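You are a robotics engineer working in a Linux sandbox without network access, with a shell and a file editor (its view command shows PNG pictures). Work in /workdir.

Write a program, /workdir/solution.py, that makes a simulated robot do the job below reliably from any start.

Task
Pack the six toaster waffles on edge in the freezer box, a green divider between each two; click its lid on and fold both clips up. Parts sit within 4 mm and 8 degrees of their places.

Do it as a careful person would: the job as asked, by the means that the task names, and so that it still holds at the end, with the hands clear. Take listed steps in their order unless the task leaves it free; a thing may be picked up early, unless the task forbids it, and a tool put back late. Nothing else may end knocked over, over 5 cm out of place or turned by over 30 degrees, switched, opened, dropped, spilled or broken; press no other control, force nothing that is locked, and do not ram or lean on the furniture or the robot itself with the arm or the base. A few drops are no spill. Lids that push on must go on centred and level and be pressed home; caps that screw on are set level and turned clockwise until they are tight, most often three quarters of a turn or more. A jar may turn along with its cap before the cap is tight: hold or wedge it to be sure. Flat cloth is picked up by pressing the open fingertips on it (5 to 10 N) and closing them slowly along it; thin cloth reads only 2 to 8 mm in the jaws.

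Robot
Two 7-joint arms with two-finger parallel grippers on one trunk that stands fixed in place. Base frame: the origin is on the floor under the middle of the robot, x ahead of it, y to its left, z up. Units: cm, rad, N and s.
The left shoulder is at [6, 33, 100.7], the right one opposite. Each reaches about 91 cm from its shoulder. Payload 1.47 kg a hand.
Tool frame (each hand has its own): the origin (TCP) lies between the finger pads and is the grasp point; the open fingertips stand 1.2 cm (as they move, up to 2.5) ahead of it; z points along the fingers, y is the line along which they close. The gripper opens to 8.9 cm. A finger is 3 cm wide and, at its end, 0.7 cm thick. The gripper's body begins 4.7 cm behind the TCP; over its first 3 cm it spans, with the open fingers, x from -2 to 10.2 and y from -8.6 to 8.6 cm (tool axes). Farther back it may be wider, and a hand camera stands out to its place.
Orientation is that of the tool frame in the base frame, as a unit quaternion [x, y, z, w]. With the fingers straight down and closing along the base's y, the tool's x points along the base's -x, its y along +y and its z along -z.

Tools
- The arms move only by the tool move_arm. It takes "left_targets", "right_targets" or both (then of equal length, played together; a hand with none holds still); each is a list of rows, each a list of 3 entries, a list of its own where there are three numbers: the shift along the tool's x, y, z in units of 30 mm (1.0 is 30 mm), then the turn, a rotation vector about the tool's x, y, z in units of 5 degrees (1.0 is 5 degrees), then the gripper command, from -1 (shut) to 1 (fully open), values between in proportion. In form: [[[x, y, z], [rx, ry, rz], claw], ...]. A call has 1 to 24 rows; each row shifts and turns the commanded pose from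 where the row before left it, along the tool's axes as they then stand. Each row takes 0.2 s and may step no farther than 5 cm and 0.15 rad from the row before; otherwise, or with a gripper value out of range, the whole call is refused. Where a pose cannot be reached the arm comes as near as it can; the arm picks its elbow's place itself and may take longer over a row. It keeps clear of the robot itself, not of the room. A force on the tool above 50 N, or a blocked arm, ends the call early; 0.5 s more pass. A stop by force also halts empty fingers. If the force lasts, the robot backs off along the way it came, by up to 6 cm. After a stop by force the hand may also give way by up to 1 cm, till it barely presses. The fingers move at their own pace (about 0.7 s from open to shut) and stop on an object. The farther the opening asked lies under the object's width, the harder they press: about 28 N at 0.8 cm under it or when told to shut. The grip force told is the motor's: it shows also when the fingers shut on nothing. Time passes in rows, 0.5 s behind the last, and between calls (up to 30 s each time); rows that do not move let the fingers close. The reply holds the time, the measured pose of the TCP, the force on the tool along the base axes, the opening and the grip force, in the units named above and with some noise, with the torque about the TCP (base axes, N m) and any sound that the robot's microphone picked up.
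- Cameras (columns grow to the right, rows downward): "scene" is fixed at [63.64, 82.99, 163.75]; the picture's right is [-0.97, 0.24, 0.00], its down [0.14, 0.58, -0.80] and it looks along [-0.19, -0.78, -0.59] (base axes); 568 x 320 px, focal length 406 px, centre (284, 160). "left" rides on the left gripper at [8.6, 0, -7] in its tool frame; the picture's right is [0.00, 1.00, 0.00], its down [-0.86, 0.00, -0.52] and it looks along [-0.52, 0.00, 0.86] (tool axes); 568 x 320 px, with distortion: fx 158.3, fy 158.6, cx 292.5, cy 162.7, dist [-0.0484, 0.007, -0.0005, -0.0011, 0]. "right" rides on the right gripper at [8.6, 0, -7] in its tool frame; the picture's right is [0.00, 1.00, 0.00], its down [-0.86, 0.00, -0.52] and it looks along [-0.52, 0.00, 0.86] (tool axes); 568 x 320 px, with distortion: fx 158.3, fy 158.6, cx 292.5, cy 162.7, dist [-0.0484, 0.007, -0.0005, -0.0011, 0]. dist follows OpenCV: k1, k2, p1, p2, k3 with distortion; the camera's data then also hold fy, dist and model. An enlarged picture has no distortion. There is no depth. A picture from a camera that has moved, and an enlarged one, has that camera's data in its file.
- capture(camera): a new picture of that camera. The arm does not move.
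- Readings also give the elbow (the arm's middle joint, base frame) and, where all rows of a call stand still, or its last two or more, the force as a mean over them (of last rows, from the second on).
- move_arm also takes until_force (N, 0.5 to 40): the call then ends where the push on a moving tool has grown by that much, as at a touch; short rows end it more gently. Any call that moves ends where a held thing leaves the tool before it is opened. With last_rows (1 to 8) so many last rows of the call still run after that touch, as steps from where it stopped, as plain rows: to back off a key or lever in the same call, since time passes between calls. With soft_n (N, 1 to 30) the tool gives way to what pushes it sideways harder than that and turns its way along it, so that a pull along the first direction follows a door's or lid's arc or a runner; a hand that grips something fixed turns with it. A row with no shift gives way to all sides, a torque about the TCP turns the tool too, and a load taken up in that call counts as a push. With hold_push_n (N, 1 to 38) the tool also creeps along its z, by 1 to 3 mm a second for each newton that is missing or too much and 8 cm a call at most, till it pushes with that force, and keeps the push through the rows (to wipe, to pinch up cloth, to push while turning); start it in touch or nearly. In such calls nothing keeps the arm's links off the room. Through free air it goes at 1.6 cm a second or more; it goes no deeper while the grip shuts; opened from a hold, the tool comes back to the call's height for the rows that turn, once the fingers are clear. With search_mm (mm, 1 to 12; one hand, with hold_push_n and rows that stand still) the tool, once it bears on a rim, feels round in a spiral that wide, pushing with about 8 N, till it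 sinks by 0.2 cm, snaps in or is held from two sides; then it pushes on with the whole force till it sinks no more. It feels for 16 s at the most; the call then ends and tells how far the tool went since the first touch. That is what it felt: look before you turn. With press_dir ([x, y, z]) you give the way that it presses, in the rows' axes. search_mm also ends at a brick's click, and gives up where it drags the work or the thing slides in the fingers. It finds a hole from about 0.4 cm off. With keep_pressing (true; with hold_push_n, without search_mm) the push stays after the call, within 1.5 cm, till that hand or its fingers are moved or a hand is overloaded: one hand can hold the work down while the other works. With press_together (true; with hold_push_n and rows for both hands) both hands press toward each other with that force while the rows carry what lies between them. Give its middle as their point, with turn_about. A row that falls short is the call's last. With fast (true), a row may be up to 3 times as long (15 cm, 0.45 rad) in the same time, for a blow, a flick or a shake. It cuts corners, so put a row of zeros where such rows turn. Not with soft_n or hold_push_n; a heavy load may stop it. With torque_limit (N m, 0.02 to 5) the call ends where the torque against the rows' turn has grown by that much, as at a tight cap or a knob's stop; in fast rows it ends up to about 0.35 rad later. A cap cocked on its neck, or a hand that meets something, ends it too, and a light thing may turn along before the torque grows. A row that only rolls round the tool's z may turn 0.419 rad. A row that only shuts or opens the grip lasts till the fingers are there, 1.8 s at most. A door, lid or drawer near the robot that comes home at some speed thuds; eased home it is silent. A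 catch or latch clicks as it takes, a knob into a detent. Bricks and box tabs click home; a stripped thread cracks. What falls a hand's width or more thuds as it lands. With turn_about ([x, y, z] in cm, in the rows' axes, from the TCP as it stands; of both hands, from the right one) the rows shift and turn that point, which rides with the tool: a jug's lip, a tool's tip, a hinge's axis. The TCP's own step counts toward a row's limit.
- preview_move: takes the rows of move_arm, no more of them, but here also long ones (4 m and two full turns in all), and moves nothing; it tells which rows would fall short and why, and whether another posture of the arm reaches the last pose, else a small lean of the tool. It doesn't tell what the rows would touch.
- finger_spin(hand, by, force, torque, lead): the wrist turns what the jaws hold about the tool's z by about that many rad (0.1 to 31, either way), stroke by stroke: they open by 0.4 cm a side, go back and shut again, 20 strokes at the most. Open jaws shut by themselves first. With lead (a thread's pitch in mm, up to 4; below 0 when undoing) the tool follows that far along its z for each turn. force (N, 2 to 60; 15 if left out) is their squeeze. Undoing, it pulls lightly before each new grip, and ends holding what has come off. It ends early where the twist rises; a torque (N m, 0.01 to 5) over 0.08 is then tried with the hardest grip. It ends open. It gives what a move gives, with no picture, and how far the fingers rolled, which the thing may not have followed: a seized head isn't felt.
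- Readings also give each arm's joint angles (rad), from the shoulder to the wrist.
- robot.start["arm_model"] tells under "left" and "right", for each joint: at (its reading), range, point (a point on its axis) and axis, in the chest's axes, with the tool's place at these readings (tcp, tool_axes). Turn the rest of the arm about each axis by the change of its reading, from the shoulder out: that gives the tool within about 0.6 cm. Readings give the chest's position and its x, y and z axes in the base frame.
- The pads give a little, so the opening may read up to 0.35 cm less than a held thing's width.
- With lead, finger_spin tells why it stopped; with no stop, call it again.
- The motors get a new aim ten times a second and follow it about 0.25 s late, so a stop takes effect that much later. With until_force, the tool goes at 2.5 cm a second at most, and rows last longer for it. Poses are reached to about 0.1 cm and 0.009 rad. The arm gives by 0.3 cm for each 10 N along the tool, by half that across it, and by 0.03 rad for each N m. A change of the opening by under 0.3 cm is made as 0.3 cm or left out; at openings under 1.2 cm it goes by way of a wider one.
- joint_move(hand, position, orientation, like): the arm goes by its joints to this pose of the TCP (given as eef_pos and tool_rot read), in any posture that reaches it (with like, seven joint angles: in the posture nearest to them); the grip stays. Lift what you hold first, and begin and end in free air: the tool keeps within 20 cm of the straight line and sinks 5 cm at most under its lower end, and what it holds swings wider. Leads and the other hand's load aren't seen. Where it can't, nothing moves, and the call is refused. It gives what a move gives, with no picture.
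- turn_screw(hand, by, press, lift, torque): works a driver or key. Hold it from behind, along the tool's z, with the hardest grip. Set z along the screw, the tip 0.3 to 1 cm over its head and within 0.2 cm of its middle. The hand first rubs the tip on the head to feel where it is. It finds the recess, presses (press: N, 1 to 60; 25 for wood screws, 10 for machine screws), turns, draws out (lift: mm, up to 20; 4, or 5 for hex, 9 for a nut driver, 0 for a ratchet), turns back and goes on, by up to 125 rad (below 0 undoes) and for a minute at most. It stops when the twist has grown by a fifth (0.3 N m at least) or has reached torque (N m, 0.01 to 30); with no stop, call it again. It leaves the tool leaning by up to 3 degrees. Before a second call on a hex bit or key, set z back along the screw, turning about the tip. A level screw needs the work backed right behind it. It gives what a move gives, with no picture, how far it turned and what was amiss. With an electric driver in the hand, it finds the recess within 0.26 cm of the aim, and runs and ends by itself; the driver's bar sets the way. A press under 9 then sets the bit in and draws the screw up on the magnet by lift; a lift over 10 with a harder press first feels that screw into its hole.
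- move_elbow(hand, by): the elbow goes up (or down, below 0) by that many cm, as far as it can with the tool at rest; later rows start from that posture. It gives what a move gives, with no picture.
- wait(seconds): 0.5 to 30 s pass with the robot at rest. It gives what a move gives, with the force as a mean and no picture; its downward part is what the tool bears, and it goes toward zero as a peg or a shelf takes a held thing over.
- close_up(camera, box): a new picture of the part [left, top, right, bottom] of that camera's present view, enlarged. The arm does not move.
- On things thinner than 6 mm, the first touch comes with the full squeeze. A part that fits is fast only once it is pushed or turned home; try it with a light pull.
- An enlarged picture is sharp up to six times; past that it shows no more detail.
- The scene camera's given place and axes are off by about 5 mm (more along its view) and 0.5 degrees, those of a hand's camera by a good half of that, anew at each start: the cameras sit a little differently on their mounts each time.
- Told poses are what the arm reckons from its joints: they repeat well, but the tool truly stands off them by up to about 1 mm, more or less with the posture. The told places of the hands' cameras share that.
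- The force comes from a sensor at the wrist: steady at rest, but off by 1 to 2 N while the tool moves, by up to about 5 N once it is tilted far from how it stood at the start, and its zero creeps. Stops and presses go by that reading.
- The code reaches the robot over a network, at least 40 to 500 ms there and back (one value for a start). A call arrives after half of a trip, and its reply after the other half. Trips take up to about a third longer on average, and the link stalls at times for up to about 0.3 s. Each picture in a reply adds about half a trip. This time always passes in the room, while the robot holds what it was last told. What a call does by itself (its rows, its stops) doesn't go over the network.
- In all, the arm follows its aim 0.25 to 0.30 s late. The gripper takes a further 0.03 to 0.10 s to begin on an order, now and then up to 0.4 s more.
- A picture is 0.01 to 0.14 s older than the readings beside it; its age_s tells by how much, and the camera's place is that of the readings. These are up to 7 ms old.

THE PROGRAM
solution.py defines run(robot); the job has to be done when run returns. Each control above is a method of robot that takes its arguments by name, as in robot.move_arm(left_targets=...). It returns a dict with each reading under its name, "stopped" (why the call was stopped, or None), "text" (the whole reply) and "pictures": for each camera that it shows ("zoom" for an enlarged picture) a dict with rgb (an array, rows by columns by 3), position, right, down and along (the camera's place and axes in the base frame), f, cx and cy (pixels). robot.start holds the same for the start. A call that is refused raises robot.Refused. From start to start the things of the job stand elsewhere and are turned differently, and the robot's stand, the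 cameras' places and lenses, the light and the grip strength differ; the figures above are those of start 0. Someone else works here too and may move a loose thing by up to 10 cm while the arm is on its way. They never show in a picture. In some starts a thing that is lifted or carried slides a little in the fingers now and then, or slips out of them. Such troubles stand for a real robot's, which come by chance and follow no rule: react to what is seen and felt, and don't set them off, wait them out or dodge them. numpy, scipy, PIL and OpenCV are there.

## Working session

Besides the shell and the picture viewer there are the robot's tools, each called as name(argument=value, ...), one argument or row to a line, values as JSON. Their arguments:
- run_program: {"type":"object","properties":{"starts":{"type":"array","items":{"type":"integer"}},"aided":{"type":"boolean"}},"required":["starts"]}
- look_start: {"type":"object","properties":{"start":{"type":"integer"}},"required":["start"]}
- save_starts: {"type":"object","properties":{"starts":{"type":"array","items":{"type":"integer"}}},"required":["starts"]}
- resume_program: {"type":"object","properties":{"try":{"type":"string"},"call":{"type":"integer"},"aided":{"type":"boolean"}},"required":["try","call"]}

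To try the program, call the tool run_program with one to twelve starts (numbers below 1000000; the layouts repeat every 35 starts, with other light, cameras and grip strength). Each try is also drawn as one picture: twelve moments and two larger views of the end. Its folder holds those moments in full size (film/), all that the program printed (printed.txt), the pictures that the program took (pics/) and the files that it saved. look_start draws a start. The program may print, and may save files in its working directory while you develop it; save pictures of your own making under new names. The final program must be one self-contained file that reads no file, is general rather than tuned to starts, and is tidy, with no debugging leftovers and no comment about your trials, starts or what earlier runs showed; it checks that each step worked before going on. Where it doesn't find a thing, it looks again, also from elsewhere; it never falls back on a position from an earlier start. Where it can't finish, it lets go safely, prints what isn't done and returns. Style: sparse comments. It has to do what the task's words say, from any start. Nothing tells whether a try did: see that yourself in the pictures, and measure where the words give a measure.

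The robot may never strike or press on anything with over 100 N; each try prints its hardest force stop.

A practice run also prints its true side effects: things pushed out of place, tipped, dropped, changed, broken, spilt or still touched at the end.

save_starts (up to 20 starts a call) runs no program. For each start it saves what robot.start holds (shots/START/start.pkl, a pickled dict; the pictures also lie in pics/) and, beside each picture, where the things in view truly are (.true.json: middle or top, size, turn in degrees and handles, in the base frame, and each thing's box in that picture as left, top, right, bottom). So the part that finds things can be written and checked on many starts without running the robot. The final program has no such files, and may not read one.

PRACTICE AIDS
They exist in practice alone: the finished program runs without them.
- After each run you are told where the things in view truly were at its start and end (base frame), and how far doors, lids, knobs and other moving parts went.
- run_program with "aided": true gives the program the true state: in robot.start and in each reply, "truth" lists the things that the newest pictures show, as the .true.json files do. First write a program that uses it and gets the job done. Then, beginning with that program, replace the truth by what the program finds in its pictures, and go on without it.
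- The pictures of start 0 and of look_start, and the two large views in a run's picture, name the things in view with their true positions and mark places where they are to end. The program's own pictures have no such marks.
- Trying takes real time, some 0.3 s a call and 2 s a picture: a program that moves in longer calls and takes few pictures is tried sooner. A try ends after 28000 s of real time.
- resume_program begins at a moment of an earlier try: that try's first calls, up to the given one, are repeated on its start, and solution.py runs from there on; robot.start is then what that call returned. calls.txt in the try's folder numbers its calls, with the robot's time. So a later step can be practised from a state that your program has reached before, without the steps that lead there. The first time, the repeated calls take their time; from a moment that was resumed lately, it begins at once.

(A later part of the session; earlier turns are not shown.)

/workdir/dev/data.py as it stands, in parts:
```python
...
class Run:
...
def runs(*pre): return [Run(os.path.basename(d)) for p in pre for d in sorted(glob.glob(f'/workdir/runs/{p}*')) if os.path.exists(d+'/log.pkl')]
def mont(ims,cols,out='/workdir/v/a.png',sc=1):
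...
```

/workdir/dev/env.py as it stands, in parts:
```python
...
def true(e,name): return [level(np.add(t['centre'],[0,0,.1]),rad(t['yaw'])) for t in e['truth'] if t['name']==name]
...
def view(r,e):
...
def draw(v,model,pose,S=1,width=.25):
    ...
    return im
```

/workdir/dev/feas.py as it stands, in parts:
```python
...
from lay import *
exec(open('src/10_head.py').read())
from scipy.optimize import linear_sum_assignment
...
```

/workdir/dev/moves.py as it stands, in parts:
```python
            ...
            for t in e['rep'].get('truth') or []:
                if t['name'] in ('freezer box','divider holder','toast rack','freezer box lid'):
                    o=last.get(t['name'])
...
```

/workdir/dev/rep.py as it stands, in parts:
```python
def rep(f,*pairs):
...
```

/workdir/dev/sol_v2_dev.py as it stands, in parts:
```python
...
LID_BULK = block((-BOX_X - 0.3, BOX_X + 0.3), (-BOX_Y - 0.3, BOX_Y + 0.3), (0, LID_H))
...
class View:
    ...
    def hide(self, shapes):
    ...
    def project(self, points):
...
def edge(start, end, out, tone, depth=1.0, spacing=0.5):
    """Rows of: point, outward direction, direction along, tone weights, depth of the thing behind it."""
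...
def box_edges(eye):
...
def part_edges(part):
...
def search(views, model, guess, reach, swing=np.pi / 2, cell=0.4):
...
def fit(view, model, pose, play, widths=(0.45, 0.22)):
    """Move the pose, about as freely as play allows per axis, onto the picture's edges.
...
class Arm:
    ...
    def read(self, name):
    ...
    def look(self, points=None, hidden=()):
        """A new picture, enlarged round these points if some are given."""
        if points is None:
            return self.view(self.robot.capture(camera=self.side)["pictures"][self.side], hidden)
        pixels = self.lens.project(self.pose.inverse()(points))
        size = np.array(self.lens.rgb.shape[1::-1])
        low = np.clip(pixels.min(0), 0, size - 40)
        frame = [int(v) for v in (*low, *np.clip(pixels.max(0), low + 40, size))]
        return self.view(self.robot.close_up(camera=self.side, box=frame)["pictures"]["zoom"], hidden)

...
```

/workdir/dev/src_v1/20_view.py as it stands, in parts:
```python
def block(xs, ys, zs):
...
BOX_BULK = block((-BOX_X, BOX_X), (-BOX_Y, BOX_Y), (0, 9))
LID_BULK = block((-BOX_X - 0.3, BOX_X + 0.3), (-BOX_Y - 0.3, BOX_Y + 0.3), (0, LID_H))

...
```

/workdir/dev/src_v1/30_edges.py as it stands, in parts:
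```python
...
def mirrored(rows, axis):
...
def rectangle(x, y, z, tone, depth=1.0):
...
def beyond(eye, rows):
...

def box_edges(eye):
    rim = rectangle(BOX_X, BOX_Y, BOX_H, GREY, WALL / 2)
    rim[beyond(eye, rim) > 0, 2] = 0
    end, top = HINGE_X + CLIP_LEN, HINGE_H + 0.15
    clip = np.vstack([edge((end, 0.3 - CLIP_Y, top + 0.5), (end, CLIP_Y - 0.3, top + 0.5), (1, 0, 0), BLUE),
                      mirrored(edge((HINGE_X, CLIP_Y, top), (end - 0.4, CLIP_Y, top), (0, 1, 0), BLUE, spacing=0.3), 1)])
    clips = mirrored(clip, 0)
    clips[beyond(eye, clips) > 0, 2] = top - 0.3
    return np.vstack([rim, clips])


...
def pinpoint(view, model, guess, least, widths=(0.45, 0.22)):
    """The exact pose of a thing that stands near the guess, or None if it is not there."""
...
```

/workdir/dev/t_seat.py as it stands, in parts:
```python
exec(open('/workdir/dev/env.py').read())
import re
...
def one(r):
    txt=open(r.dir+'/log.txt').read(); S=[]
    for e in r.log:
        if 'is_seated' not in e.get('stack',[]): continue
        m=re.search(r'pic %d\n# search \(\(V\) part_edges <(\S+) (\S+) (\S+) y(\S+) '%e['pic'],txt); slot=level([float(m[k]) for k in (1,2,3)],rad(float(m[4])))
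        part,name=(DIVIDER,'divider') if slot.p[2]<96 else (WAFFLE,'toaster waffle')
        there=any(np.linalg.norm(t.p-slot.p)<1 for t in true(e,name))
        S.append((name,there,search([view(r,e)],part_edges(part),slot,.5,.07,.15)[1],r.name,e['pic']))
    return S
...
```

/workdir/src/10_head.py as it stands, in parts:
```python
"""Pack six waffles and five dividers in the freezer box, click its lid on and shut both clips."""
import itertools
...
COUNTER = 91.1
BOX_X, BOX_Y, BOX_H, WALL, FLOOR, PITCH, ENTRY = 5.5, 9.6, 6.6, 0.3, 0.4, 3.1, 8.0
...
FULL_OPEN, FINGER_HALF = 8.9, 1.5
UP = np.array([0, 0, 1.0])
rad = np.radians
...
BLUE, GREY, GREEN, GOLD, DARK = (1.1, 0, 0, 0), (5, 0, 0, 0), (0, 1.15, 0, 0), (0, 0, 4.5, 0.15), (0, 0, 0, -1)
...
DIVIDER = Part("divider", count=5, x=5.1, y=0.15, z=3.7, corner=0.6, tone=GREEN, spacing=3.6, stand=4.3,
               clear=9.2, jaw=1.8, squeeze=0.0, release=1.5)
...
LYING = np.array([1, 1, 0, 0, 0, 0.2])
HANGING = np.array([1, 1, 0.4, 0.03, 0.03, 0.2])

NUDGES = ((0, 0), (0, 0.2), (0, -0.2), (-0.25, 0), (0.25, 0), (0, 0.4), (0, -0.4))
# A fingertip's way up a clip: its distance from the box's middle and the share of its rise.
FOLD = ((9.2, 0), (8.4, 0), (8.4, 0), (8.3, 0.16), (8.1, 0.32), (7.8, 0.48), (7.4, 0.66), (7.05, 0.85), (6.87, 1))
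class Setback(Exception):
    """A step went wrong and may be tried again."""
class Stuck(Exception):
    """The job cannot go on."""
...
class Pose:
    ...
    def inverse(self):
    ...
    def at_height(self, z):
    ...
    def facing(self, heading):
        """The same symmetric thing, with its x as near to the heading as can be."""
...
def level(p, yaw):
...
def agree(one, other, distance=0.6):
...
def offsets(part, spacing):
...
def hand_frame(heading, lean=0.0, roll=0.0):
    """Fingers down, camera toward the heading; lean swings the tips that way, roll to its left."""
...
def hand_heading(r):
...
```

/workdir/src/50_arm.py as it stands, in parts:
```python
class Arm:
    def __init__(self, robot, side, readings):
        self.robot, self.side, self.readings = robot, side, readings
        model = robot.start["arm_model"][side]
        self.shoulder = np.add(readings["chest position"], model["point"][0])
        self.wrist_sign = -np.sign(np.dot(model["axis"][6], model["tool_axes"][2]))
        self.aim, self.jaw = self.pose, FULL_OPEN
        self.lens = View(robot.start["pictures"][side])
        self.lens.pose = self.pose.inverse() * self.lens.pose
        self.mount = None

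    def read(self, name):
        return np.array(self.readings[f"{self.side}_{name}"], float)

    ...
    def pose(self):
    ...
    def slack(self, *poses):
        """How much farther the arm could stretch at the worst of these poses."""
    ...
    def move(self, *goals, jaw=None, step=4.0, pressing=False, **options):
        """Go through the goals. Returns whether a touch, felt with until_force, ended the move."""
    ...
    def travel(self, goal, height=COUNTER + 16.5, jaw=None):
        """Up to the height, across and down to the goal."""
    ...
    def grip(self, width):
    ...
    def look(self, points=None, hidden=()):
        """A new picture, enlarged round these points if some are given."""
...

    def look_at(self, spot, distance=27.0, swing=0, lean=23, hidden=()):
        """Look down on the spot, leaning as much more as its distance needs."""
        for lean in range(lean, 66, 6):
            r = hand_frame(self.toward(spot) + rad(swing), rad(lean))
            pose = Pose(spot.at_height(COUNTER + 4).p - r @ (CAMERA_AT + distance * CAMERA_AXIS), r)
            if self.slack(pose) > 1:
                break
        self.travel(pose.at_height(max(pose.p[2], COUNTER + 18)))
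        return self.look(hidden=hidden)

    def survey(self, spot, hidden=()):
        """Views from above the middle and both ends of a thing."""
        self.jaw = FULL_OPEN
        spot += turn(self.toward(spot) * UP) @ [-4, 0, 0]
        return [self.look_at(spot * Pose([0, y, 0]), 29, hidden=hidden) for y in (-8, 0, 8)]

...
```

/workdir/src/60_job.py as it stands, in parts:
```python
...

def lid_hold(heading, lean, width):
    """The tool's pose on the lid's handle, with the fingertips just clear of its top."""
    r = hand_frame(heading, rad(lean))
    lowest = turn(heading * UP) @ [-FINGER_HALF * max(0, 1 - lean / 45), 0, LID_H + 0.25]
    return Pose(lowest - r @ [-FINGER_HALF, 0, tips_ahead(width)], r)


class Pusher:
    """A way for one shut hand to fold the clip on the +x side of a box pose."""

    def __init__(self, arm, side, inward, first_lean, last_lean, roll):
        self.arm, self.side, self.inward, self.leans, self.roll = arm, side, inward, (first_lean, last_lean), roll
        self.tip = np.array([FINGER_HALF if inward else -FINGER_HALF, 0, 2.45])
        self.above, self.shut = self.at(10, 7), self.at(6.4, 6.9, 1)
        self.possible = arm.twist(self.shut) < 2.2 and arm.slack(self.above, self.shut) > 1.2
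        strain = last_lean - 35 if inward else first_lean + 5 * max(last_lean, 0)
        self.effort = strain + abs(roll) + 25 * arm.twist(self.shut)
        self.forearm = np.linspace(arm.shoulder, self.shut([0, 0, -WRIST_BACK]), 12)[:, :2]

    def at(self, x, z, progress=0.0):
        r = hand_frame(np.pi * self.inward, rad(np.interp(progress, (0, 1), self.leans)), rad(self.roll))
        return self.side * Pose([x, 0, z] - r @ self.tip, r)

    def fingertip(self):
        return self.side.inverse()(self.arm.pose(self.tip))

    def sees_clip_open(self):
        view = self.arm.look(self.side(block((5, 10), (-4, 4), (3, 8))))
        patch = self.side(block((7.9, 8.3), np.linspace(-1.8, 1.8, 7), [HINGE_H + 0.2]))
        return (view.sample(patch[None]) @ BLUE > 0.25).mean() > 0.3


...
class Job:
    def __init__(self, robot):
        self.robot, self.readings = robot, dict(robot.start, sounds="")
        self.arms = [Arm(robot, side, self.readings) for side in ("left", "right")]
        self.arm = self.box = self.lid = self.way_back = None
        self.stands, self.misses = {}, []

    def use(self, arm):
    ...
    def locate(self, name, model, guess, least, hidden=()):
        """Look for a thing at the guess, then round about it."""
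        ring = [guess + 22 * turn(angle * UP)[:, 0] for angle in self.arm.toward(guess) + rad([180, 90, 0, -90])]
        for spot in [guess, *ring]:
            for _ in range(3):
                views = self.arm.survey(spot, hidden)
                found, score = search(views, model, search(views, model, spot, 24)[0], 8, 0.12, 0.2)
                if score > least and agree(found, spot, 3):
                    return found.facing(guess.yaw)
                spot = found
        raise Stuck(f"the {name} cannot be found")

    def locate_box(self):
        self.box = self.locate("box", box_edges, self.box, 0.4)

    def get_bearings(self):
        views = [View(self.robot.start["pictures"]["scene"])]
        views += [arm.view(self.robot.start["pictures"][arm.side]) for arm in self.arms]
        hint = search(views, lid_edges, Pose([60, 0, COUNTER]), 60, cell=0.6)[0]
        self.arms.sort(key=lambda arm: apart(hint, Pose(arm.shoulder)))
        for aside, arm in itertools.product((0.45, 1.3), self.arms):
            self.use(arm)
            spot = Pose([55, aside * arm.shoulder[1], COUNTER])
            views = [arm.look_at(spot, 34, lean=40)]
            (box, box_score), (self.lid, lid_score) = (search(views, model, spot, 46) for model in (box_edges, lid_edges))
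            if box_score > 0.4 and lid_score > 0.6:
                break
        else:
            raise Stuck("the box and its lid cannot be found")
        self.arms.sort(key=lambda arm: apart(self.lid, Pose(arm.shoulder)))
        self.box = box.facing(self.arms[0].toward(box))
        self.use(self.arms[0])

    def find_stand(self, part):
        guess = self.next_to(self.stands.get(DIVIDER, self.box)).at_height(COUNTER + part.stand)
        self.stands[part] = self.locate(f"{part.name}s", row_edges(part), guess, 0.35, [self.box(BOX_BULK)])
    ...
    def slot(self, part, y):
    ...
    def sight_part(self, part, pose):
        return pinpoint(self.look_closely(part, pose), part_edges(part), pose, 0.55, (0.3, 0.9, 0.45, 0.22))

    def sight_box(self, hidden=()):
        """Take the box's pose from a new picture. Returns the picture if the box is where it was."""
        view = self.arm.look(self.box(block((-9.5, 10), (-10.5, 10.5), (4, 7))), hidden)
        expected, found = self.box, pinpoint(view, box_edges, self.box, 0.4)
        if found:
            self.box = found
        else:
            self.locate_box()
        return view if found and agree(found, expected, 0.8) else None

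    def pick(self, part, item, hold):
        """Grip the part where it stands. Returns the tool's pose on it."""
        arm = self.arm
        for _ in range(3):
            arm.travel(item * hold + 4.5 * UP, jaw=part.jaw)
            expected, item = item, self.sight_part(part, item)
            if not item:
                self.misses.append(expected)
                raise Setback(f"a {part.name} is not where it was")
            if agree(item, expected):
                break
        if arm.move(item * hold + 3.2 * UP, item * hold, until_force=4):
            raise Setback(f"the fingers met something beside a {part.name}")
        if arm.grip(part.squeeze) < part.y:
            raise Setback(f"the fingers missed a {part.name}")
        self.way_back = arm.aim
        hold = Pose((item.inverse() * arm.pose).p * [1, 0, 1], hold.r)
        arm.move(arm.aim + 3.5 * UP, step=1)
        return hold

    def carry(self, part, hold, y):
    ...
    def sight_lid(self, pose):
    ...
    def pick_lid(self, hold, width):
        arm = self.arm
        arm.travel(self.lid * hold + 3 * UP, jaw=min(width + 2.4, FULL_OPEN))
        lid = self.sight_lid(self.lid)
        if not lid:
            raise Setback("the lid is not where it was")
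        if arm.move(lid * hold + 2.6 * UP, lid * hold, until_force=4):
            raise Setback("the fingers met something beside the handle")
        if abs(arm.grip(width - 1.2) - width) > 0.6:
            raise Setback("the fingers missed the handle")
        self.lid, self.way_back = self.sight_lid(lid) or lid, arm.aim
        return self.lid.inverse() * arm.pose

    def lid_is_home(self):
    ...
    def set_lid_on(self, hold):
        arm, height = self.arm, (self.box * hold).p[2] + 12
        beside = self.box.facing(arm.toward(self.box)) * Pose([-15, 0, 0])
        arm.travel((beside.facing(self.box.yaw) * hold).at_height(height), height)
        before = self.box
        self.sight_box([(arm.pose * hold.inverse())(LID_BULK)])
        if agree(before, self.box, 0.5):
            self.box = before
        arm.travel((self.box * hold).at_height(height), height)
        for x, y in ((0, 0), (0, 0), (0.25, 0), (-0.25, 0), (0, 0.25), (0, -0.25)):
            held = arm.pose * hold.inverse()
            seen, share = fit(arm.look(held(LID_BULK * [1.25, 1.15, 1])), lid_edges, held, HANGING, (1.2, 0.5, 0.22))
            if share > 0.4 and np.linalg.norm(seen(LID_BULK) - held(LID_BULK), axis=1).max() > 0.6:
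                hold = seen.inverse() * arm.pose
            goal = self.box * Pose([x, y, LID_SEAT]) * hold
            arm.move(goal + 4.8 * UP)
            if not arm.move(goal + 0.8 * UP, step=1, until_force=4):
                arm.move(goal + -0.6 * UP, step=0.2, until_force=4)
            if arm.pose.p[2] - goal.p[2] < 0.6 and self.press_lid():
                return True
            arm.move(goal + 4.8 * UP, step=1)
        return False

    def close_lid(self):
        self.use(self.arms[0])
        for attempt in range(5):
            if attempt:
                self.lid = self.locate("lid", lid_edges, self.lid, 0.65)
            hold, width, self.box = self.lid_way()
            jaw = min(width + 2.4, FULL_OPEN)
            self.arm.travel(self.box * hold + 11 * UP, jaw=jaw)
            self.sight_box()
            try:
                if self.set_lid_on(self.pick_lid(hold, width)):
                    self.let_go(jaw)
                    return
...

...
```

```bash
cd /workdir && cat > dev/t_x3.py <<'E'
# first carry of each divider: error of (held - box) estimate vs truth, by pick-time hold and by in-hand fit
exec(open('/workdir/dev/env.py').read())
import re
P=lambda s:(lambda w:level([float(x) for x in w[:3]],rad(float(w[3][1:]))))(s.split())
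out=[]
for r in runs(*sys.argv[1:]):
    L=open(r.dir+'/log.txt').read().split('\n'); first=False; row=[]
    for i,l in enumerate(L):
        if l.startswith('# pick ( divider'): first=True
        if first and l.startswith('# fit (V part_edges') and '(0.80' in l:
            first=False
            a,b=[P(s) for s in re.findall(r'<(.*?)>',l.replace('->',''))]
            box=P(re.findall(r'<(.*?)>',[m for m in L[:i] if 'fit (V box' in m][-1].replace('->',''))[-1])
            k=[int(m.split()[-1]) for m in L[:i] if 'close_up' in m][-1]
            e=[e for e in r.log if e.get('note') and e['pic']==k][0]
            if e['opening']>1: continue
            tb=true(e,'freezer box')[0]; d=max(true(e,'divider'),key=lambda p:p.p[2])
            ea,eb=[((x.p-d.p)-(box.p-tb.p))@box.r for x in (a,b)]
            row.append(f'{k}:{ea[0]:+.2f}/{eb[0]:+.2f}'); out.append([*ea[:2],*eb[:2]])
    print(r.name[9:].ljust(5),' '.join(row))
out=np.array(out); print('mean',out.mean(0),'sd',out.std(0),'>.2',(abs(out)>.2).sum(0),len(out))
E
python dev/t_x3.py 020 021 022
rm -f v/a.png; cat > /tmp/a.py <<'E'
exec(open('/workdir/dev/env.py').read())
ims=[]
for n,k in (('022_start2018',15),('022_start2026',27)):
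    r=Run(n); e=[e for e in r.log if e.get('note') and e['pic']==k][0]
    v=view(r,e); w=max(true(e,'divider'),key=lambda p:p.p[2]); w=w.facing(rad(-45))
    c=v.project(w([5.1,0,2.5])).astype(int); S=6
    crop=lambda im:cv2.resize(im[c[1]-30:c[1]+30,c[0]-40:c[0]+40],None,fx=S,fy=S,interpolation=cv2.INTER_NEAREST)
    ims.append(crop(draw(v,part_edges(DIVIDER),w,1,.8)))
    t=np.nan_to_num(v.tones@np.array(GREEN)); ims.append(crop(np.clip((t+.3)*160,0,255)))
mont(ims,2)
E
python /tmp/a.py
```

```text
1053  9:-0.16/-0.12 12:-0.25/-0.09 15:-0.23/-0.16 18:-0.34/-0.14 21:-0.27/-0.12
1055  9:-0.22/-0.08 12:-0.19/+0.00 15:-0.24/-0.07 18:-0.24/-0.07 21:-0.24/-0.01
1062  16:-0.06/-0.04 19:-0.05/-0.04 22:-0.12/-0.11 25:-0.18/-0.09 29:-0.03/+0.02
107   9:-0.03/-0.08 12:-0.02/-0.03 15:-0.06/+0.02 18:-0.09/+0.01 21:-0.04/-0.01
1072  12:+0.02/+0.04 15:-0.07/-0.07 18:-0.18/-0.05 21:-0.12/-0.04 24:-0.05/-0.03
1074  9:-0.07/+0.04 12:-0.17/-0.03 15:-0.19/-0.08 18:-0.13/+0.02 21:-0.13/-0.08
1082  9:-0.01/-0.14 12:-0.10/-0.14 18:-0.05/+0.12 30:-0.03/+0.13 42:+0.02/+0.13 54:-0.01/+0.13 66:+0.01/+0.12 78:+0.08/+0.32 90:-0.02/+0.20 102:-0.05/+0.01 105:-0.01/-0.03 108:+0.01/-0.03
148   12:+0.17/+0.20 15:-0.04/+0.00 18:-0.10/+0.01 21:-0.06/-0.02 24:-0.07/+0.04
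2000  9:-0.05/-0.06 12:-0.17/-0.10 15:-0.01/+0.07 18:-0.16/+0.01 21:-0.18/-0.07
2001  12:+0.14/-0.01 15:+0.02/-0.02 18:-0.01/+0.02 21:-0.09/-0.07 24:-0.03/-0.03
2002  9:-0.11/-0.02 12:-0.03/+0.04 15:-0.08/-0.08 18:-0.07/-0.03 22:+0.02/+0.02
2004  12:-0.08/-0.22 20:+0.05/-0.07 23:-0.01/-0.04 26:-0.24/-0.22 29:-0.04/-0.03
2005  12:-0.14/-0.01 20:-0.07/+0.06 23:-0.17/-0.09 26:-0.16/-0.13 29:-0.09/-0.07
2006  9:-0.02/-0.00 12:-0.07/+0.01 15:-0.07/+0.02 18:+0.01/+0.07 21:-0.19/-0.15
2008  9:+0.12/+0.07 12:+0.20/+0.07 15:+0.17/+0.11 18:+0.13/+0.05 21:+0.15/+0.06
2009  9:-0.07/-0.09 12:+0.05/-0.04 15:-0.00/-0.06 18:-0.11/-0.11 21:+0.14/+0.06
2010  12:-0.03/-0.03 15:-0.09/-0.21 18:-0.06/-0.04 21:-0.04/-0.08 24:-0.15/-0.06
2011  12:-0.22/-0.02 15:-0.18/-0.04 18:-0.09/-0.05 21:-0.17/-0.11 24:-0.16/-0.05
2012  12:-0.06/-0.02 15:-0.06/-0.01 18:-0.09/+0.05 22:-0.21/-0.10 26:-0.15/-0.07
2013  12:-0.12/+0.30 15:-0.05/-0.04 18:-0.19/-0.06 21:-0.24/-0.01 24:-0.13/+0.33
2014  12:+0.08/+0.03 15:+0.10/+0.07 18:+0.18/+0.12 21:+0.20/+0.04 24:+0.09/+0.06
2015  36:-0.15/-0.14 42:-0.15/-0.14 48:-0.10/-0.07
2016  12:+0.02/-0.02 15:-0.06/-0.06 18:-0.05/+0.10 32:-0.04/-0.05
2018  12:-0.12/-0.12 15:-0.01/-0.49 20:-0.12/-0.02 23:-0.09/+0.00
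2020  12:+0.15/+0.05 15:+0.09/-0.01 18:+0.01/-0.05 21:-0.02/-0.10 24:+0.02/-0.01
2021  9:+0.04/+0.04 12:-0.09/-0.10 15:-0.08/-0.01 18:-0.05/-0.08 21:-0.10/-0.06
2022  12:-0.15/-0.21 15:-0.13/-0.15 18:-0.05/-0.09 21:-0.03/-0.01 24:+0.02/-0.03
2023  9:-0.11/-0.05 12:-0.07/-0.04 15:-0.05/-0.03 18:-0.07/+0.00 21:-0.08/-0.02
2024  9:-0.14/-0.07 12:-0.02/-0.03 15:-0.02/+0.02 18:-0.12/-0.09 26:-0.20/-0.09
2025  12:-0.16/-0.08 15:-0.06/-0.01 18:-0.20/-0.16 21:-0.16/-0.15 24:-0.09/-0.09
2026  12:-0.06/-0.43 15:-0.17/-0.01 19:-0.18/-0.02 23:-0.07/+0.00 27:-0.13/-0.45
2028  12:-0.16/-0.11 15:-0.16/-0.03 18:-0.13/+0.01 21:-0.25/-0.13 24:-0.17/-0.03
mean [-0.07  0.01 -0.03  0.01] sd [0.1  0.1  0.11 0.07] >.2 [14  7 10  0] 163
```

View /workdir/v/a.png

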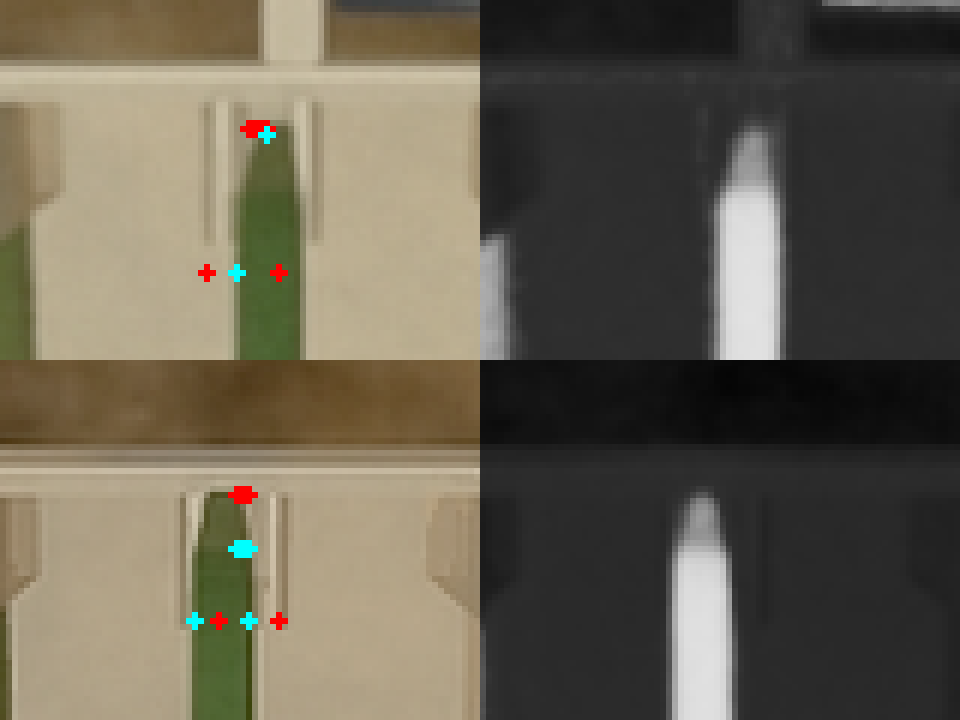

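```bash
cd /workdir && cat > dev/t_x4.py <<'E'
# variants of the in-hand divider fit
exec(open('/workdir/dev/env.py').read())
import re
exec(open('/workdir/src/60_job.py').read().split('def lid_hold')[0])
P=lambda s:(lambda w:level([float(x) for x in w[:3]],rad(float(w[3][1:]))))(s.split())
X,Y,XY=np.array([1,0,0,0,0,0]),np.array([0,1,0,0,0,0]),np.array([1,1,0,0,0,0])
M=part_edges(DIVIDER)
V={'none':lambda v,h:h,
 'now':lambda v,h:fit(v,M,h,XY,(.8,.45,.22))[0],
 'y,xy':lambda v,h:fit(v,M,fit(v,M,h,Y)[0],XY,(.8,.45,.22))[0],
 'y,xy45':lambda v,h:fit(v,M,fit(v,M,h,Y)[0],XY)[0],
 'y,xy3':lambda v,h:fit(v,M,fit(v,M,h,Y)[0],XY,(.3,.22))[0],
 '3 8 45':lambda v,h:fit(v,M,h,XY,(.3,.8,.45,.22))[0],
 '3 3 22':lambda v,h:fit(v,M,h,XY,(.3,.3,.22))[0],
 '45 22':lambda v,h:fit(v,M,h,XY)[0],
}
out={k:[] for k in V}; ids=[]
for r in runs(*sys.argv[1:]):
    if r.name[9:] in ('1082','2015'): continue
    L=open(r.dir+'/log.txt').read().split('\n'); first=None
    for i,l in enumerate(L):
        if l.startswith('# pick ( divider') and '->' in l:
            w=re.findall(r'<(.*?)>',l.replace('->',''))[-1].split(); first=Pose([float(x) for x in w[:3]],hand_frame(0,rad(float(w[4][1:]))))
        if first and l.startswith('# fit (V part_edges') and '(0.80' in l:
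            hold,first=first,None
            box=P(re.findall(r'<(.*?)>',[m for m in L[:i] if 'fit (V box' in m][-1].replace('->',''))[-1])
            k=[int(m.split()[-1]) for m in L[:i] if 'close_up' in m][-1]
            e=[e for e in r.log if e.get('note') and e['pic']==k][0]
            if e['opening']>1: continue
            v=view(r,e); held=Pose(e['p'],e['r'])*hold.inverse()
            tb=true(e,'freezer box')[0]; d=max(true(e,'divider'),key=lambda p:p.p[2]); ids.append(f'{r.name[9:]}:{k}')
            for n,f in V.items(): out[n].append((((f(v,held).p-d.p)-(box.p-tb.p))@box.r)[:2])
for n,o in out.items():
    o=np.array(o); print(n.ljust(8),'mean',o.mean(0),'sd',o.std(0).round(3).tolist(),'max',abs(o).max(0),[f'{i} {x:.2f}' for i,x in zip(ids,o[:,0]) if abs(x)>.26])
E
python dev/t_x4.py 020 021 022
```

```text
none     mean [-0.08  0.02] sd [0.104, 0.1] max [0.34 0.26] ['1053:18 -0.34', '1053:21 -0.27']
now      mean [-0.04  0.02] sd [0.094, 0.067] max [0.49 0.18] ['2013:12 0.30', '2013:24 0.34', '2018:15 -0.49', '2026:27 -0.45']
y,xy     mean [-0.04  0.02] sd [0.067, 0.067] max [0.22 0.18] []
y,xy45   mean [-0.03  0.02] sd [0.066, 0.068] max [0.22 0.18] []
y,xy3    mean [-0.03  0.02] sd [0.068, 0.067] max [0.22 0.18] []
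3 8 45   mean [-0.04  0.02] sd [0.067, 0.067] max [0.22 0.18] []
3 3 22   mean [-0.03  0.02] sd [0.068, 0.068] max [0.22 0.18] []
45 22    mean [-0.04  0.02] sd [0.095, 0.067] max [0.45 0.18] ['2013:12 0.30', '2026:12 -0.43', '2026:15 -0.44', '2026:27 -0.45']
```

```bash
cd /workdir; cat > /tmp/c.py <<'E'
import glob,re
for d in sorted(glob.glob('/workdir/runs/02[012]_*')):
    L=open(d+'/log.txt').read().split('\n')
    i=[k for k,l in enumerate(L) if l.startswith('# lid_way')]
    if not i: continue
    w=re.findall(r'<(.*?)>',L[i[0]].replace('->',''))[0].split()
    out=[]
    for l in L[i[0]:]:
        if l.startswith('# set_lid_on'): break
        if l.startswith('# search'): out.append(('B' if 'box_e' in l else 'L')+l.split()[-1][1:-1])
        if l.startswith('# fit (V box'): out.append('('+' '.join(re.findall(r'<(.*?)>',l.replace('->',''))[-1].split()[j] for j in (0,1,3))+')')
    print(d[-4:],w[3],w[4],*out)
E
python /tmp/c.py
```

```text
1053 y0.0 t50.0 B.71 (65.73 -12.73 y-38.2) L.00 L.94 B.42 (65.78 -12.98 y-37.3)
1055 y90.0 t20.0 B.62 (65.37 -18.14 y-42.3) L.98 L.96 B.52 (65.45 -18.04 y-42.7)
1062 y-90.0 t30.0 B.64 (67.00 -13.44 y120.8) L.84 L.94 B.60 (67.05 -13.44 y120.9)
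t107 y-90.0 t50.0 B.17 B.57 B.52 L.76 L.93 B.49 (63.78 -25.23 y134.2)
1072 y-90.0 t40.0 B.43 (69.68 -23.54 y126.7) L.81 L.91 B.53 (69.67 -23.46 y126.2)
1074 y0.0 t40.0 B.73 (65.71 -17.02 y-51.8) L.94 L.95 B.57 (65.70 -17.04 y-51.7)
1082 y0.0 t30.0 B.73 (64.94 25.76 y-3.0) L.93 L.92 B.66 (64.87 25.70 y-3.2)
t148 y90.0 t50.0 B.24 B.55 B.51 L.74 L.93 B.47 (68.29 -24.18 y-128.8)
2000 y90.0 t20.0 B.67 (65.55 -17.84 y-43.2) L.98 L.95 B.51 (65.47 -17.80 y-43.3)
2001 y0.0 t30.0 B.61 (64.90 -34.18 y-30.3) L.89 L.96 B.65 (64.78 -34.18 y-30.2)
2002 y0.0 t20.0 B.66 (61.43 -22.36 y-29.8) L.89 L.85 B.63 (61.42 -22.37 y-29.7)
2005 y90.0 t10.0 B.51 (60.62 -20.23 y-65.5) L.99 L.93 B.49 (60.54 -20.25 y-65.2)
2006 y-90.0 t20.0 B.65 (60.96 -29.18 y137.1) L.91 L.95 B.61 (60.94 -29.11 y137.4)
2008 y-90.0 t60.0 B.09 B.61 B.56 L.69 L.93 B.47 (64.33 -24.04 y152.2)
2009 y90.0 t20.0 B.66 (60.26 -35.46 y-43.5) L.97 L.88 B.49 (60.24 -35.44 y-43.3)
2010 y90.0 t30.0 B.65 (63.61 -25.09 y-39.1) L.80 L.91 B.48 (63.68 -25.04 y-39.3)
2011 y90.0 t10.0 B.49 (61.56 -22.40 y-23.5) L.98 L.89 B.43 (61.49 -22.34 y-23.2)
2012 y-90.0 t30.0 B.70 (60.25 -22.82 y144.2) L.86 L.94 B.60 (60.33 -22.85 y144.0)
2013 y90.0 t20.0 B.63 (64.28 -22.30 y-44.2) L.98 L.92 B.45 (64.23 -22.26 y-44.4)
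2014 y90.0 t10.0 B.51 (58.25 -27.79 y-82.1) L.93 L.88 B.46 (58.28 -27.73 y-81.9)
2020 y90.0 t10.0 B.61 (59.19 -22.99 y-41.0) L.92 L.87 B.50 (59.13 -22.87 y-40.7)
2021 y-90.0 t30.0 B.69 (62.58 -29.66 y128.4) L.91 L.88 B.68 (62.63 -29.63 y128.6)
2022 y90.0 t40.0 B.41 (63.26 -29.67 y-65.6) L.75 L.91 B.44 (63.25 -29.55 y-65.4)
2023 y90.0 t10.0 B.62 (55.31 -25.37 y-43.6) L.98 L.92 B.40 (55.82 -25.93 y-43.9)
2024 y-90.0 t10.0 B.62 (59.61 -18.30 y139.8) L.92 L.97 B.43 (59.64 -18.29 y139.5)
2025 y-90.0 t30.0 B.55 (63.68 -20.12 y131.1) L.87 L.90 B.51 (63.73 -20.07 y131.0)
2026 y-90.0 t50.0 B.16 B.58 B.52 L.74 L.94 B.45 (64.53 -19.89 y131.4)
2028 y90.0 t20.0 B.59 (62.75 -22.84 y-57.9) L.98 L.96 B.44 (62.77 -22.81 y-57.6)
```

```bash
cd /workdir && rm -f v/a.png; cat > /tmp/a.py <<'E'
exec(open('/workdir/dev/env.py').read())
ims=[]
for n in ('022_start2023','022_start2024','020_start1053','021_start2008','021_start2001','022_start2021'):
    r=Run(n); e=[e for e in r.log if e.get('note')=='sight_box' and 'set_lid_on' in e['stack']][0]
    v=view(r,e); b=true(e,'freezer box')[0].at_height(COUNTER); print(n,b.p,np.degrees(b.yaw))
    ims.append(draw(v,box_edges,b,1))
mont(ims,2)
E
python /tmp/a.py; grep -A12 '# pick_lid' runs/022_start2023/log.txt | cut -c1-170 | sed 's/ q\[[^]]*\]//'
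```

```text
022_start2023 [ 55.2 -25.4  91.1] -43.0
022_start2024 [ 59.7 -18.3  91.1] 140.0
020_start1053 [ 65.6 -12.9  91.1] 142.0
021_start2008 [ 64.4 -23.9  91.1] -28.0
021_start2001 [ 64.8 -34.   91.1] -29.999999999999996
022_start2021 [ 62.6 -29.5  91.1] -52.0
# pick_lid ( <-0.00 -0.11 7.90 y90.0 t10.0> 1.60) -> <-0.09 -0.15 7.88 y90.1 t10.0>
194 t326.7 move_ r n13 p[44.35, -15.0, 111.0] F[-0.2, -0.4, -1.1] o1.61/28.2  
195 close_up {'camera': 'right', 'box': [322, 70, 489, 213]} pic 51
# search ((V) box_edges <55.31 -25.37 91.10 y-43.6 t0.0> 1.60 0.14 0.15) -> (<55.91 -26.12 91.10 y-43.6 t0.0> 0.40)
# fit (V box_edges <55.91 -26.12 91.10 y-43.6 t0.0>  (0.45 0.22)) -> (<55.82 -25.93 91.10 y-43.9 t0.0> 0.22)
# sight_box ( ()) -> V
196 t328.6 move_ r n4 p[55.69, -25.96, 111.08] F[-0.4, -0.2, -0.4] o1.61/27.7  
197 close_up {'camera': 'right', 'box': [173, 25, 414, 278]} pic 52
# fit (V lid_edges <55.86 -25.95 103.20 y-43.9 t0.3>  (1.20 0.50 0.22)) -> (<55.88 -25.92 103.04 y-44.0 t0.8> 0.75)
198 t330.0 move_ r n1 p[55.62, -25.93, 110.04] F[-0.2, -0.7, -0.8] o1.61/28.0  
199 t332.7 move_ r n5 p[55.69, -25.84, 106.15] F[-1.6, 0.2, 0.9] o1.61/27.5  STOP in row 5 (right hand): the force on the tool chan
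200 t334.2 move_ r n4 p[55.62, -26.13, 110.06] F[0.0, -0.8, -0.9] o1.61/28.0  
201 close_up {'camera': 'right', 'box': [173, 25, 414, 278]} pic 53
```

View /workdir/v/a.png

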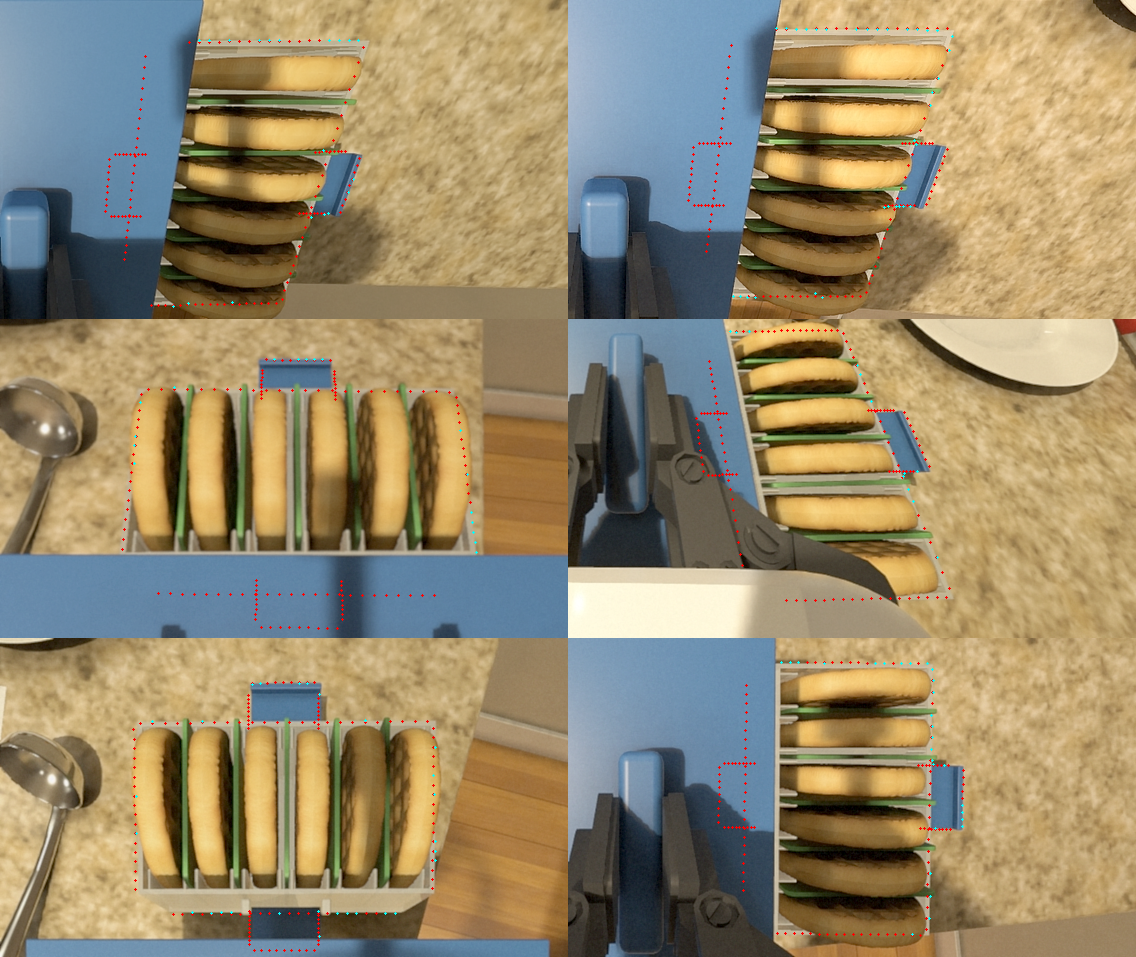

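```bash
cd /workdir; cat > dev/t_beside.py <<'E'
exec(open('/workdir/dev/env.py').read())
exec(open('/workdir/src/60_job.py').read().split('class Pusher')[0])
import re
def clips(eye):
    rows=box_edges(eye); return rows[rows[:,9]<2]
def ends(eye):
    rows=box_edges(eye); return rows[(rows[:,9]>2)&(abs(rows[:,4])>.5)]
def tops(eye):
    z=FLOOR+2*DIVIDER.z
    return np.vstack([edge((-4.8,y+s*.15,z),(4.8,y+s*.15,z),(0,s,0),GREEN,.15,1.2) for y in offsets(DIVIDER,PITCH) for s in (-1,1)])
def vis(eye):
    rows=tops(eye); k=abs(rows[:,1]-eye[1]); return rows[k<max(.25*(eye[2]-7.8),k.min()+3.5)]
M={'box':box_edges,'clips':clips,'c+t':lambda e:np.vstack([clips(e),tops(e)]),'c+v':lambda e:np.vstack([clips(e),vis(e)]),'box+t':lambda e:np.vstack([box_edges(e),tops(e)]),'c+e+t':lambda e:np.vstack([clips(e),ends(e),tops(e)])}
out={k:[] for k in M}; rng=np.random.default_rng(0)
for r in runs('020','021','022'):
    E=[e for e in r.log if e.get('note')=='sight_box' and (('set_lid_on' in e['stack']) if len(sys.argv)<2 else e['stack'][-2]=='close_lid')]
    if not E: continue
    e=E[0]; v=view(r,e)
    if not true(e,'freezer box'): continue
    b=true(e,'freezer box')[0].at_height(COUNTER)
    if len(sys.argv)<2:
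        lid=true(e,'freezer box lid')[0]; v.hide([(lid+-3.55*UP)(LID_BULK)])
    g=b*level([*rng.uniform(-1,1,2),0],rng.uniform(-.06,.06))
    for n,m in M.items():
        p,s=search([v],m,g,1.6,.14,.15); p=fit(v,m,p,LYING)[0]; d=b.inverse()*p
        false=max(search([v],m,b*Pose(o),1.6,.14,.15)[1] for o in ([0,3.5,0],[0,-3.5,0],[3.5,0,0],[-3.5,0,0],[0,6,0]))
        out[n].append([s,false,*d.p[:2],np.degrees(d.yaw)])
for n,o in out.items():
    o=np.array(o); print(n.ljust(6),'score',np.sort(o[:,0])[[0,1,2,3,4,-1]],'false',np.sort(o[:,1])[[0,len(o)//2,-1]],'mean',o[:,2:].mean(0),'sd',o[:,2:].std(0),'max',abs(o[:,2:]).max(0))
E
python dev/t_beside.py; python dev/t_beside.py pre
```

```text
box    score [0.4  0.42 0.43 0.43 0.44 0.69] false [0.27 0.36 0.44] mean [0.01 0.02 0.06] sd [0.17 0.09 0.39] max [0.72 0.22 0.69]
clips  score [0.65 0.67 0.67 0.67 0.68 0.87] false [0.46 0.55 0.63] mean [-0.08  0.05 -0.22] sd [0.14 0.15 0.7 ] max [0.29 0.37 2.63]
c+t    score [0.49 0.51 0.56 0.6  0.61 0.87] false [0.29 0.45 0.58] mean [-0.08 -0.01  0.27] sd [0.14 0.08 0.5 ] max [0.29 0.17 1.22]
c+v    score [0.56 0.61 0.64 0.68 0.69 0.89] false [0.28 0.52 0.63] mean [-0.08 -0.01  0.13] sd [0.14 0.08 0.49] max [0.3  0.18 1.4 ]
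box+t  score [0.37 0.42 0.43 0.44 0.47 0.72] false [0.27 0.38 0.44] mean [-0.03 -0.    0.21] sd [0.19 0.09 0.42] max [0.75 0.17 1.24]
c+e+t  score [0.41 0.47 0.5  0.5  0.5  0.71] false [0.29 0.44 0.51] mean [-0.09 -0.    0.12] sd [0.13 0.08 0.44] max [0.33 0.17 0.96]
box    score [0.09 0.1  0.19 0.23 0.42 0.73] false [0.24 0.32 0.36] mean [-0.    0.16  0.21] sd [0.36 0.59 0.85] max [1.83 2.29 4.09]
clips  score [0.08 0.1  0.15 0.16 0.32 0.93] false [0.24 0.41 0.61] mean [ 0.   -0.03 -0.64] sd [0.77 0.39 2.3 ] max [ 3.    1.38 11.53]
c+t    score [0.19 0.2  0.22 0.31 0.48 0.84] false [0.24 0.36 0.47] mean [-0.02 -0.02  0.07] sd [0.51 0.08 0.53] max [1.76 0.16 1.87]
c+v    score [0.21 0.22 0.24 0.31 0.49 0.95] false [0.27 0.39 0.54] mean [-0.07 -0.02  0.08] sd [0.41 0.07 0.49] max [1.76 0.14 1.54]
box+t  score [0.13 0.18 0.29 0.33 0.47 0.73] false [0.21 0.32 0.4 ] mean [-0.01 -0.02  0.14] sd [0.41 0.08 0.45] max [2.08 0.14 1.56]
c+e+t  score [0.18 0.22 0.27 0.34 0.39 0.72] false [0.24 0.38 0.47] mean [-0.07 -0.02  0.14] sd [0.43 0.08 0.37] max [1.89 0.14 0.93]
```

```bash
cd /workdir && cp -r src dev/src_v2 && cat > /tmp/e.py <<'E'
exec(open('/workdir/dev/rep.py').read())
rep('src/20_view.py',
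('''LID_BULK =''','''BOX_SIGHT = block((-10, 10), (-10.5, 10.5), (4, 7))
LID_BULK =''')) if 'LID_BULK =' in open('/workdir/src/20_view.py').read() else rep('src/10_head.py',('''LID_BULK =''','''BOX_SIGHT = block((-10, 10), (-10.5, 10.5), (4, 7))
LID_BULK ='''))
rep('src/10_head.py',
('''HANGING = np.array([1, 1, 0.4, 0.03, 0.03, 0.2])
''','''HANGING = np.array([1, 1, 0.4, 0.03, 0.03, 0.2])
# A narrow first pass centres the model on a thin part before its ends are sought.
PART_PASSES = (0.3, 0.9, 0.45, 0.22)
'''))
rep('src/30_edges.py',
('''def box_edges(eye):
    rim = rectangle(BOX_X, BOX_Y, BOX_H, GREY, WALL / 2)
    rim[beyond(eye, rim) > 0, 2] = 0
    end,''','''def clip_edges(eye):
    end,'''),
('''    return np.vstack([rim, clips])
''','''    return clips


def box_edges(eye):
    rim = rectangle(BOX_X, BOX_Y, BOX_H, GREY, WALL / 2)
    rim[beyond(eye, rim) > 0, 2] = 0
    return np.vstack([rim, clip_edges(eye)])


def full_box_edges(eye):
    """Seen from the side, the waffles hide the rim but not the dividers' tops."""
    z = FLOOR + 2 * DIVIDER.z
    tops = [edge((-4.8, y + DIVIDER.y, z), (4.8, y + DIVIDER.y, z), (0, 1, 0), GREEN, DIVIDER.y, 1.2)
            for y in offsets(DIVIDER, PITCH)]
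    return np.vstack([mirrored(np.vstack(tops), 1), clip_edges(eye)])
'''))
rep('src/50_arm.py',
('''        self.mount = None

''','''        self.mount = None
        self.load = []

'''),
('''    def look_at(self, spot, distance=27.0, swing=0, lean=23, hidden=()):''','''    def look_at(self, spot, distance=27.0, swing=0, lean=23, hidden=()):'''),
('''        self.travel(pose.at_height(max(pose.p[2], COUNTER + 18)))
        return self.look(hidden=hidden)
''','''        self.travel(pose.at_height(max(pose.p[2], COUNTER + (23 if self.load else 18))))
        return self.look(hidden=[*hidden, *map(self.pose, self.load)])
'''),
('''        self.jaw = FULL_OPEN
        spot +=''','''        if not self.load:
            self.jaw = FULL_OPEN
        spot +='''))
rep('src/60_job.py',
('''        self.box = self.locate("box", box_edges, self.box, 0.4)
''','''        return self.locate("box", box_edges, self.box, 0.4, [self.lid(LID_BULK)])
'''),
('''            views = [arm.look_at(spot, 34, lean=40)]
            (box, box_score), (self.lid, lid_score) = (search(views, model, spot, 46) for model in (box_edges, lid_edges))
''','''            view = arm.look_at(spot, 34, lean=40)
            self.lid, lid_score = search([view], lid_edges, spot, 46)
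            view.hide([self.lid(LID_BULK)])
            box, box_score = search([view], box_edges, spot, 46)
'''),
('''        self.use(self.arms[0])

    def find_stand''','''        self.use(self.arms[0])
        self.box = self.locate_box()

    def find_stand'''),
('''pose, 0.55, (0.3, 0.9, 0.45, 0.22))''','''pose, 0.55, PART_PASSES)'''),
('''    def sight_box(self, hidden=()):
        """Take the box's pose from a new picture. Returns the picture if the box is where it was."""
        view = self.arm.look(self.box(block((-9.5, 10), (-10.5, 10.5), (4, 7))), hidden)
        expected, found = self.box, pinpoint(view, box_edges, self.box, 0.4)
        if found:
            self.box = found
        else:
            self.locate_box()
        return view if found and agree(found, expected, 0.8) else None
''','''    def approach_box(self, stance):
        """Bring the tool to this pose over the box, wherever that stands now. Returns a picture from there."""
        for _ in range(4):
            self.arm.travel(self.box * stance, COUNTER + stance.p[2])
            view = self.arm.look(self.box(BOX_SIGHT))
            expected, found = self.box, pinpoint(view, box_edges, self.box, 0.4)
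            self.box = found or self.locate_box()
            if found and agree(found, expected, 0.8):
                return view
        raise Stuck("the box cannot be made out")

    def take_up(self, pose, bulk):
        """Note that the hand has gripped the thing at this pose. Returns the tool's pose on it."""
        hold = pose.inverse() * self.arm.pose
        self.way_back, self.arm.load = self.arm.aim, [hold.inverse()(bulk)]
        return hold
'''),
('''        self.way_back = arm.aim
        hold = Pose((item.inverse() * arm.pose).p * [1, 0, 1], hold.r)
        arm.move(arm.aim + 3.5 * UP, step=1)
        return hold
''','''        taken = self.take_up(item, block((-1, 1), (-1, 1), (-1, 1)) * [part.x, part.y, part.z])
        arm.move(arm.aim + 3.5 * UP, step=1)
        return Pose(taken.p * [1, 0, 1], hold.r)
'''),
('''        for _ in range(3):
            above = self.slot(part, y).at_height(COUNTER + part.clear + part.z) * hold
            self.arm.travel(above, above.p[2])
            view = self.sight_box()
            if view:
                held = self.arm.pose * hold.inverse()
                play = np.array([part is DIVIDER, 1, 0, 0, 0, 0])
                seen, share = fit(view, part_edges(part), held, play, (0.8, 0.45, 0.22))
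                return seen.inverse() * self.arm.pose if share > 0.5 else hold
        raise Stuck("the box cannot be made out")
''','''        view = self.approach_box(hold + [0, y, part.clear + part.z])
        if self.arm.slack(self.slot(part, y) * hold + ENTRY * UP) < 0.4:
            raise Setback(f"the {part.name}'s place is out of reach with this grip")
        play = np.array([part is DIVIDER, 1, 0, 0, 0, 0])
        seen, share = fit(view, part_edges(part), self.arm.pose * hold.inverse(), play, PART_PASSES)
        return seen.inverse() * self.arm.pose if share > 0.5 else hold
'''),
('''        self.way_back = None
        self.arm.grip(jaw)''','''        self.way_back, self.arm.load = None, []
        self.arm.grip(jaw)'''),
('''        self.lid, self.way_back = self.sight_lid(lid) or lid, arm.aim
        return self.lid.inverse() * arm.pose
''','''        self.lid = self.sight_lid(lid) or lid
        return self.take_up(self.lid, LID_BULK)
'''),
('''        before = self.box
        self.sight_box([(arm.pose * hold.inverse())(LID_BULK)])
        if agree(before, self.box, 0.5):
            self.box = before
''','''        box = pinpoint(arm.look(self.box(BOX_SIGHT), map(arm.pose, arm.load)), full_box_edges, self.box, 0.4)
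        if not (box and agree(box, self.box, 0.8)):
            raise Setback("the box is not where it was")
'''),
('''            self.arm.travel(self.box * hold + 11 * UP, jaw=jaw)
            self.sight_box()
            try:
''','''            expected, self.arm.jaw = self.box, jaw
            self.approach_box(Pose(19 * UP, hand_frame(hand_heading(hold.r), rad(25))))
            if not agree(self.box, expected, 1):
                continue
            try:
'''))
E
python /tmp/e.py && dev/mk.sh && cat dev/x_survey.py
```

```text
1081 solution.py

def experiment(robot):
    job = Job(robot); job.get_bearings()
    for part in (DIVIDER, WAFFLE):
        job.find_stand(part); job.take_stock(part, part.count + 1); job.arm.raise_elbow()
    job.locate_box(); job.locate("lid", lid_edges, job.lid, 0.65)
    robot.note('elbow', job.arm.read('elbow'))
    rep = robot.move_elbow(hand=job.arm.side, by=30); job.readings.update(rep); robot.note('elbow', job.arm.read('elbow'), rep['text'][:200])
    job.arm.move(job.arm.aim)
```

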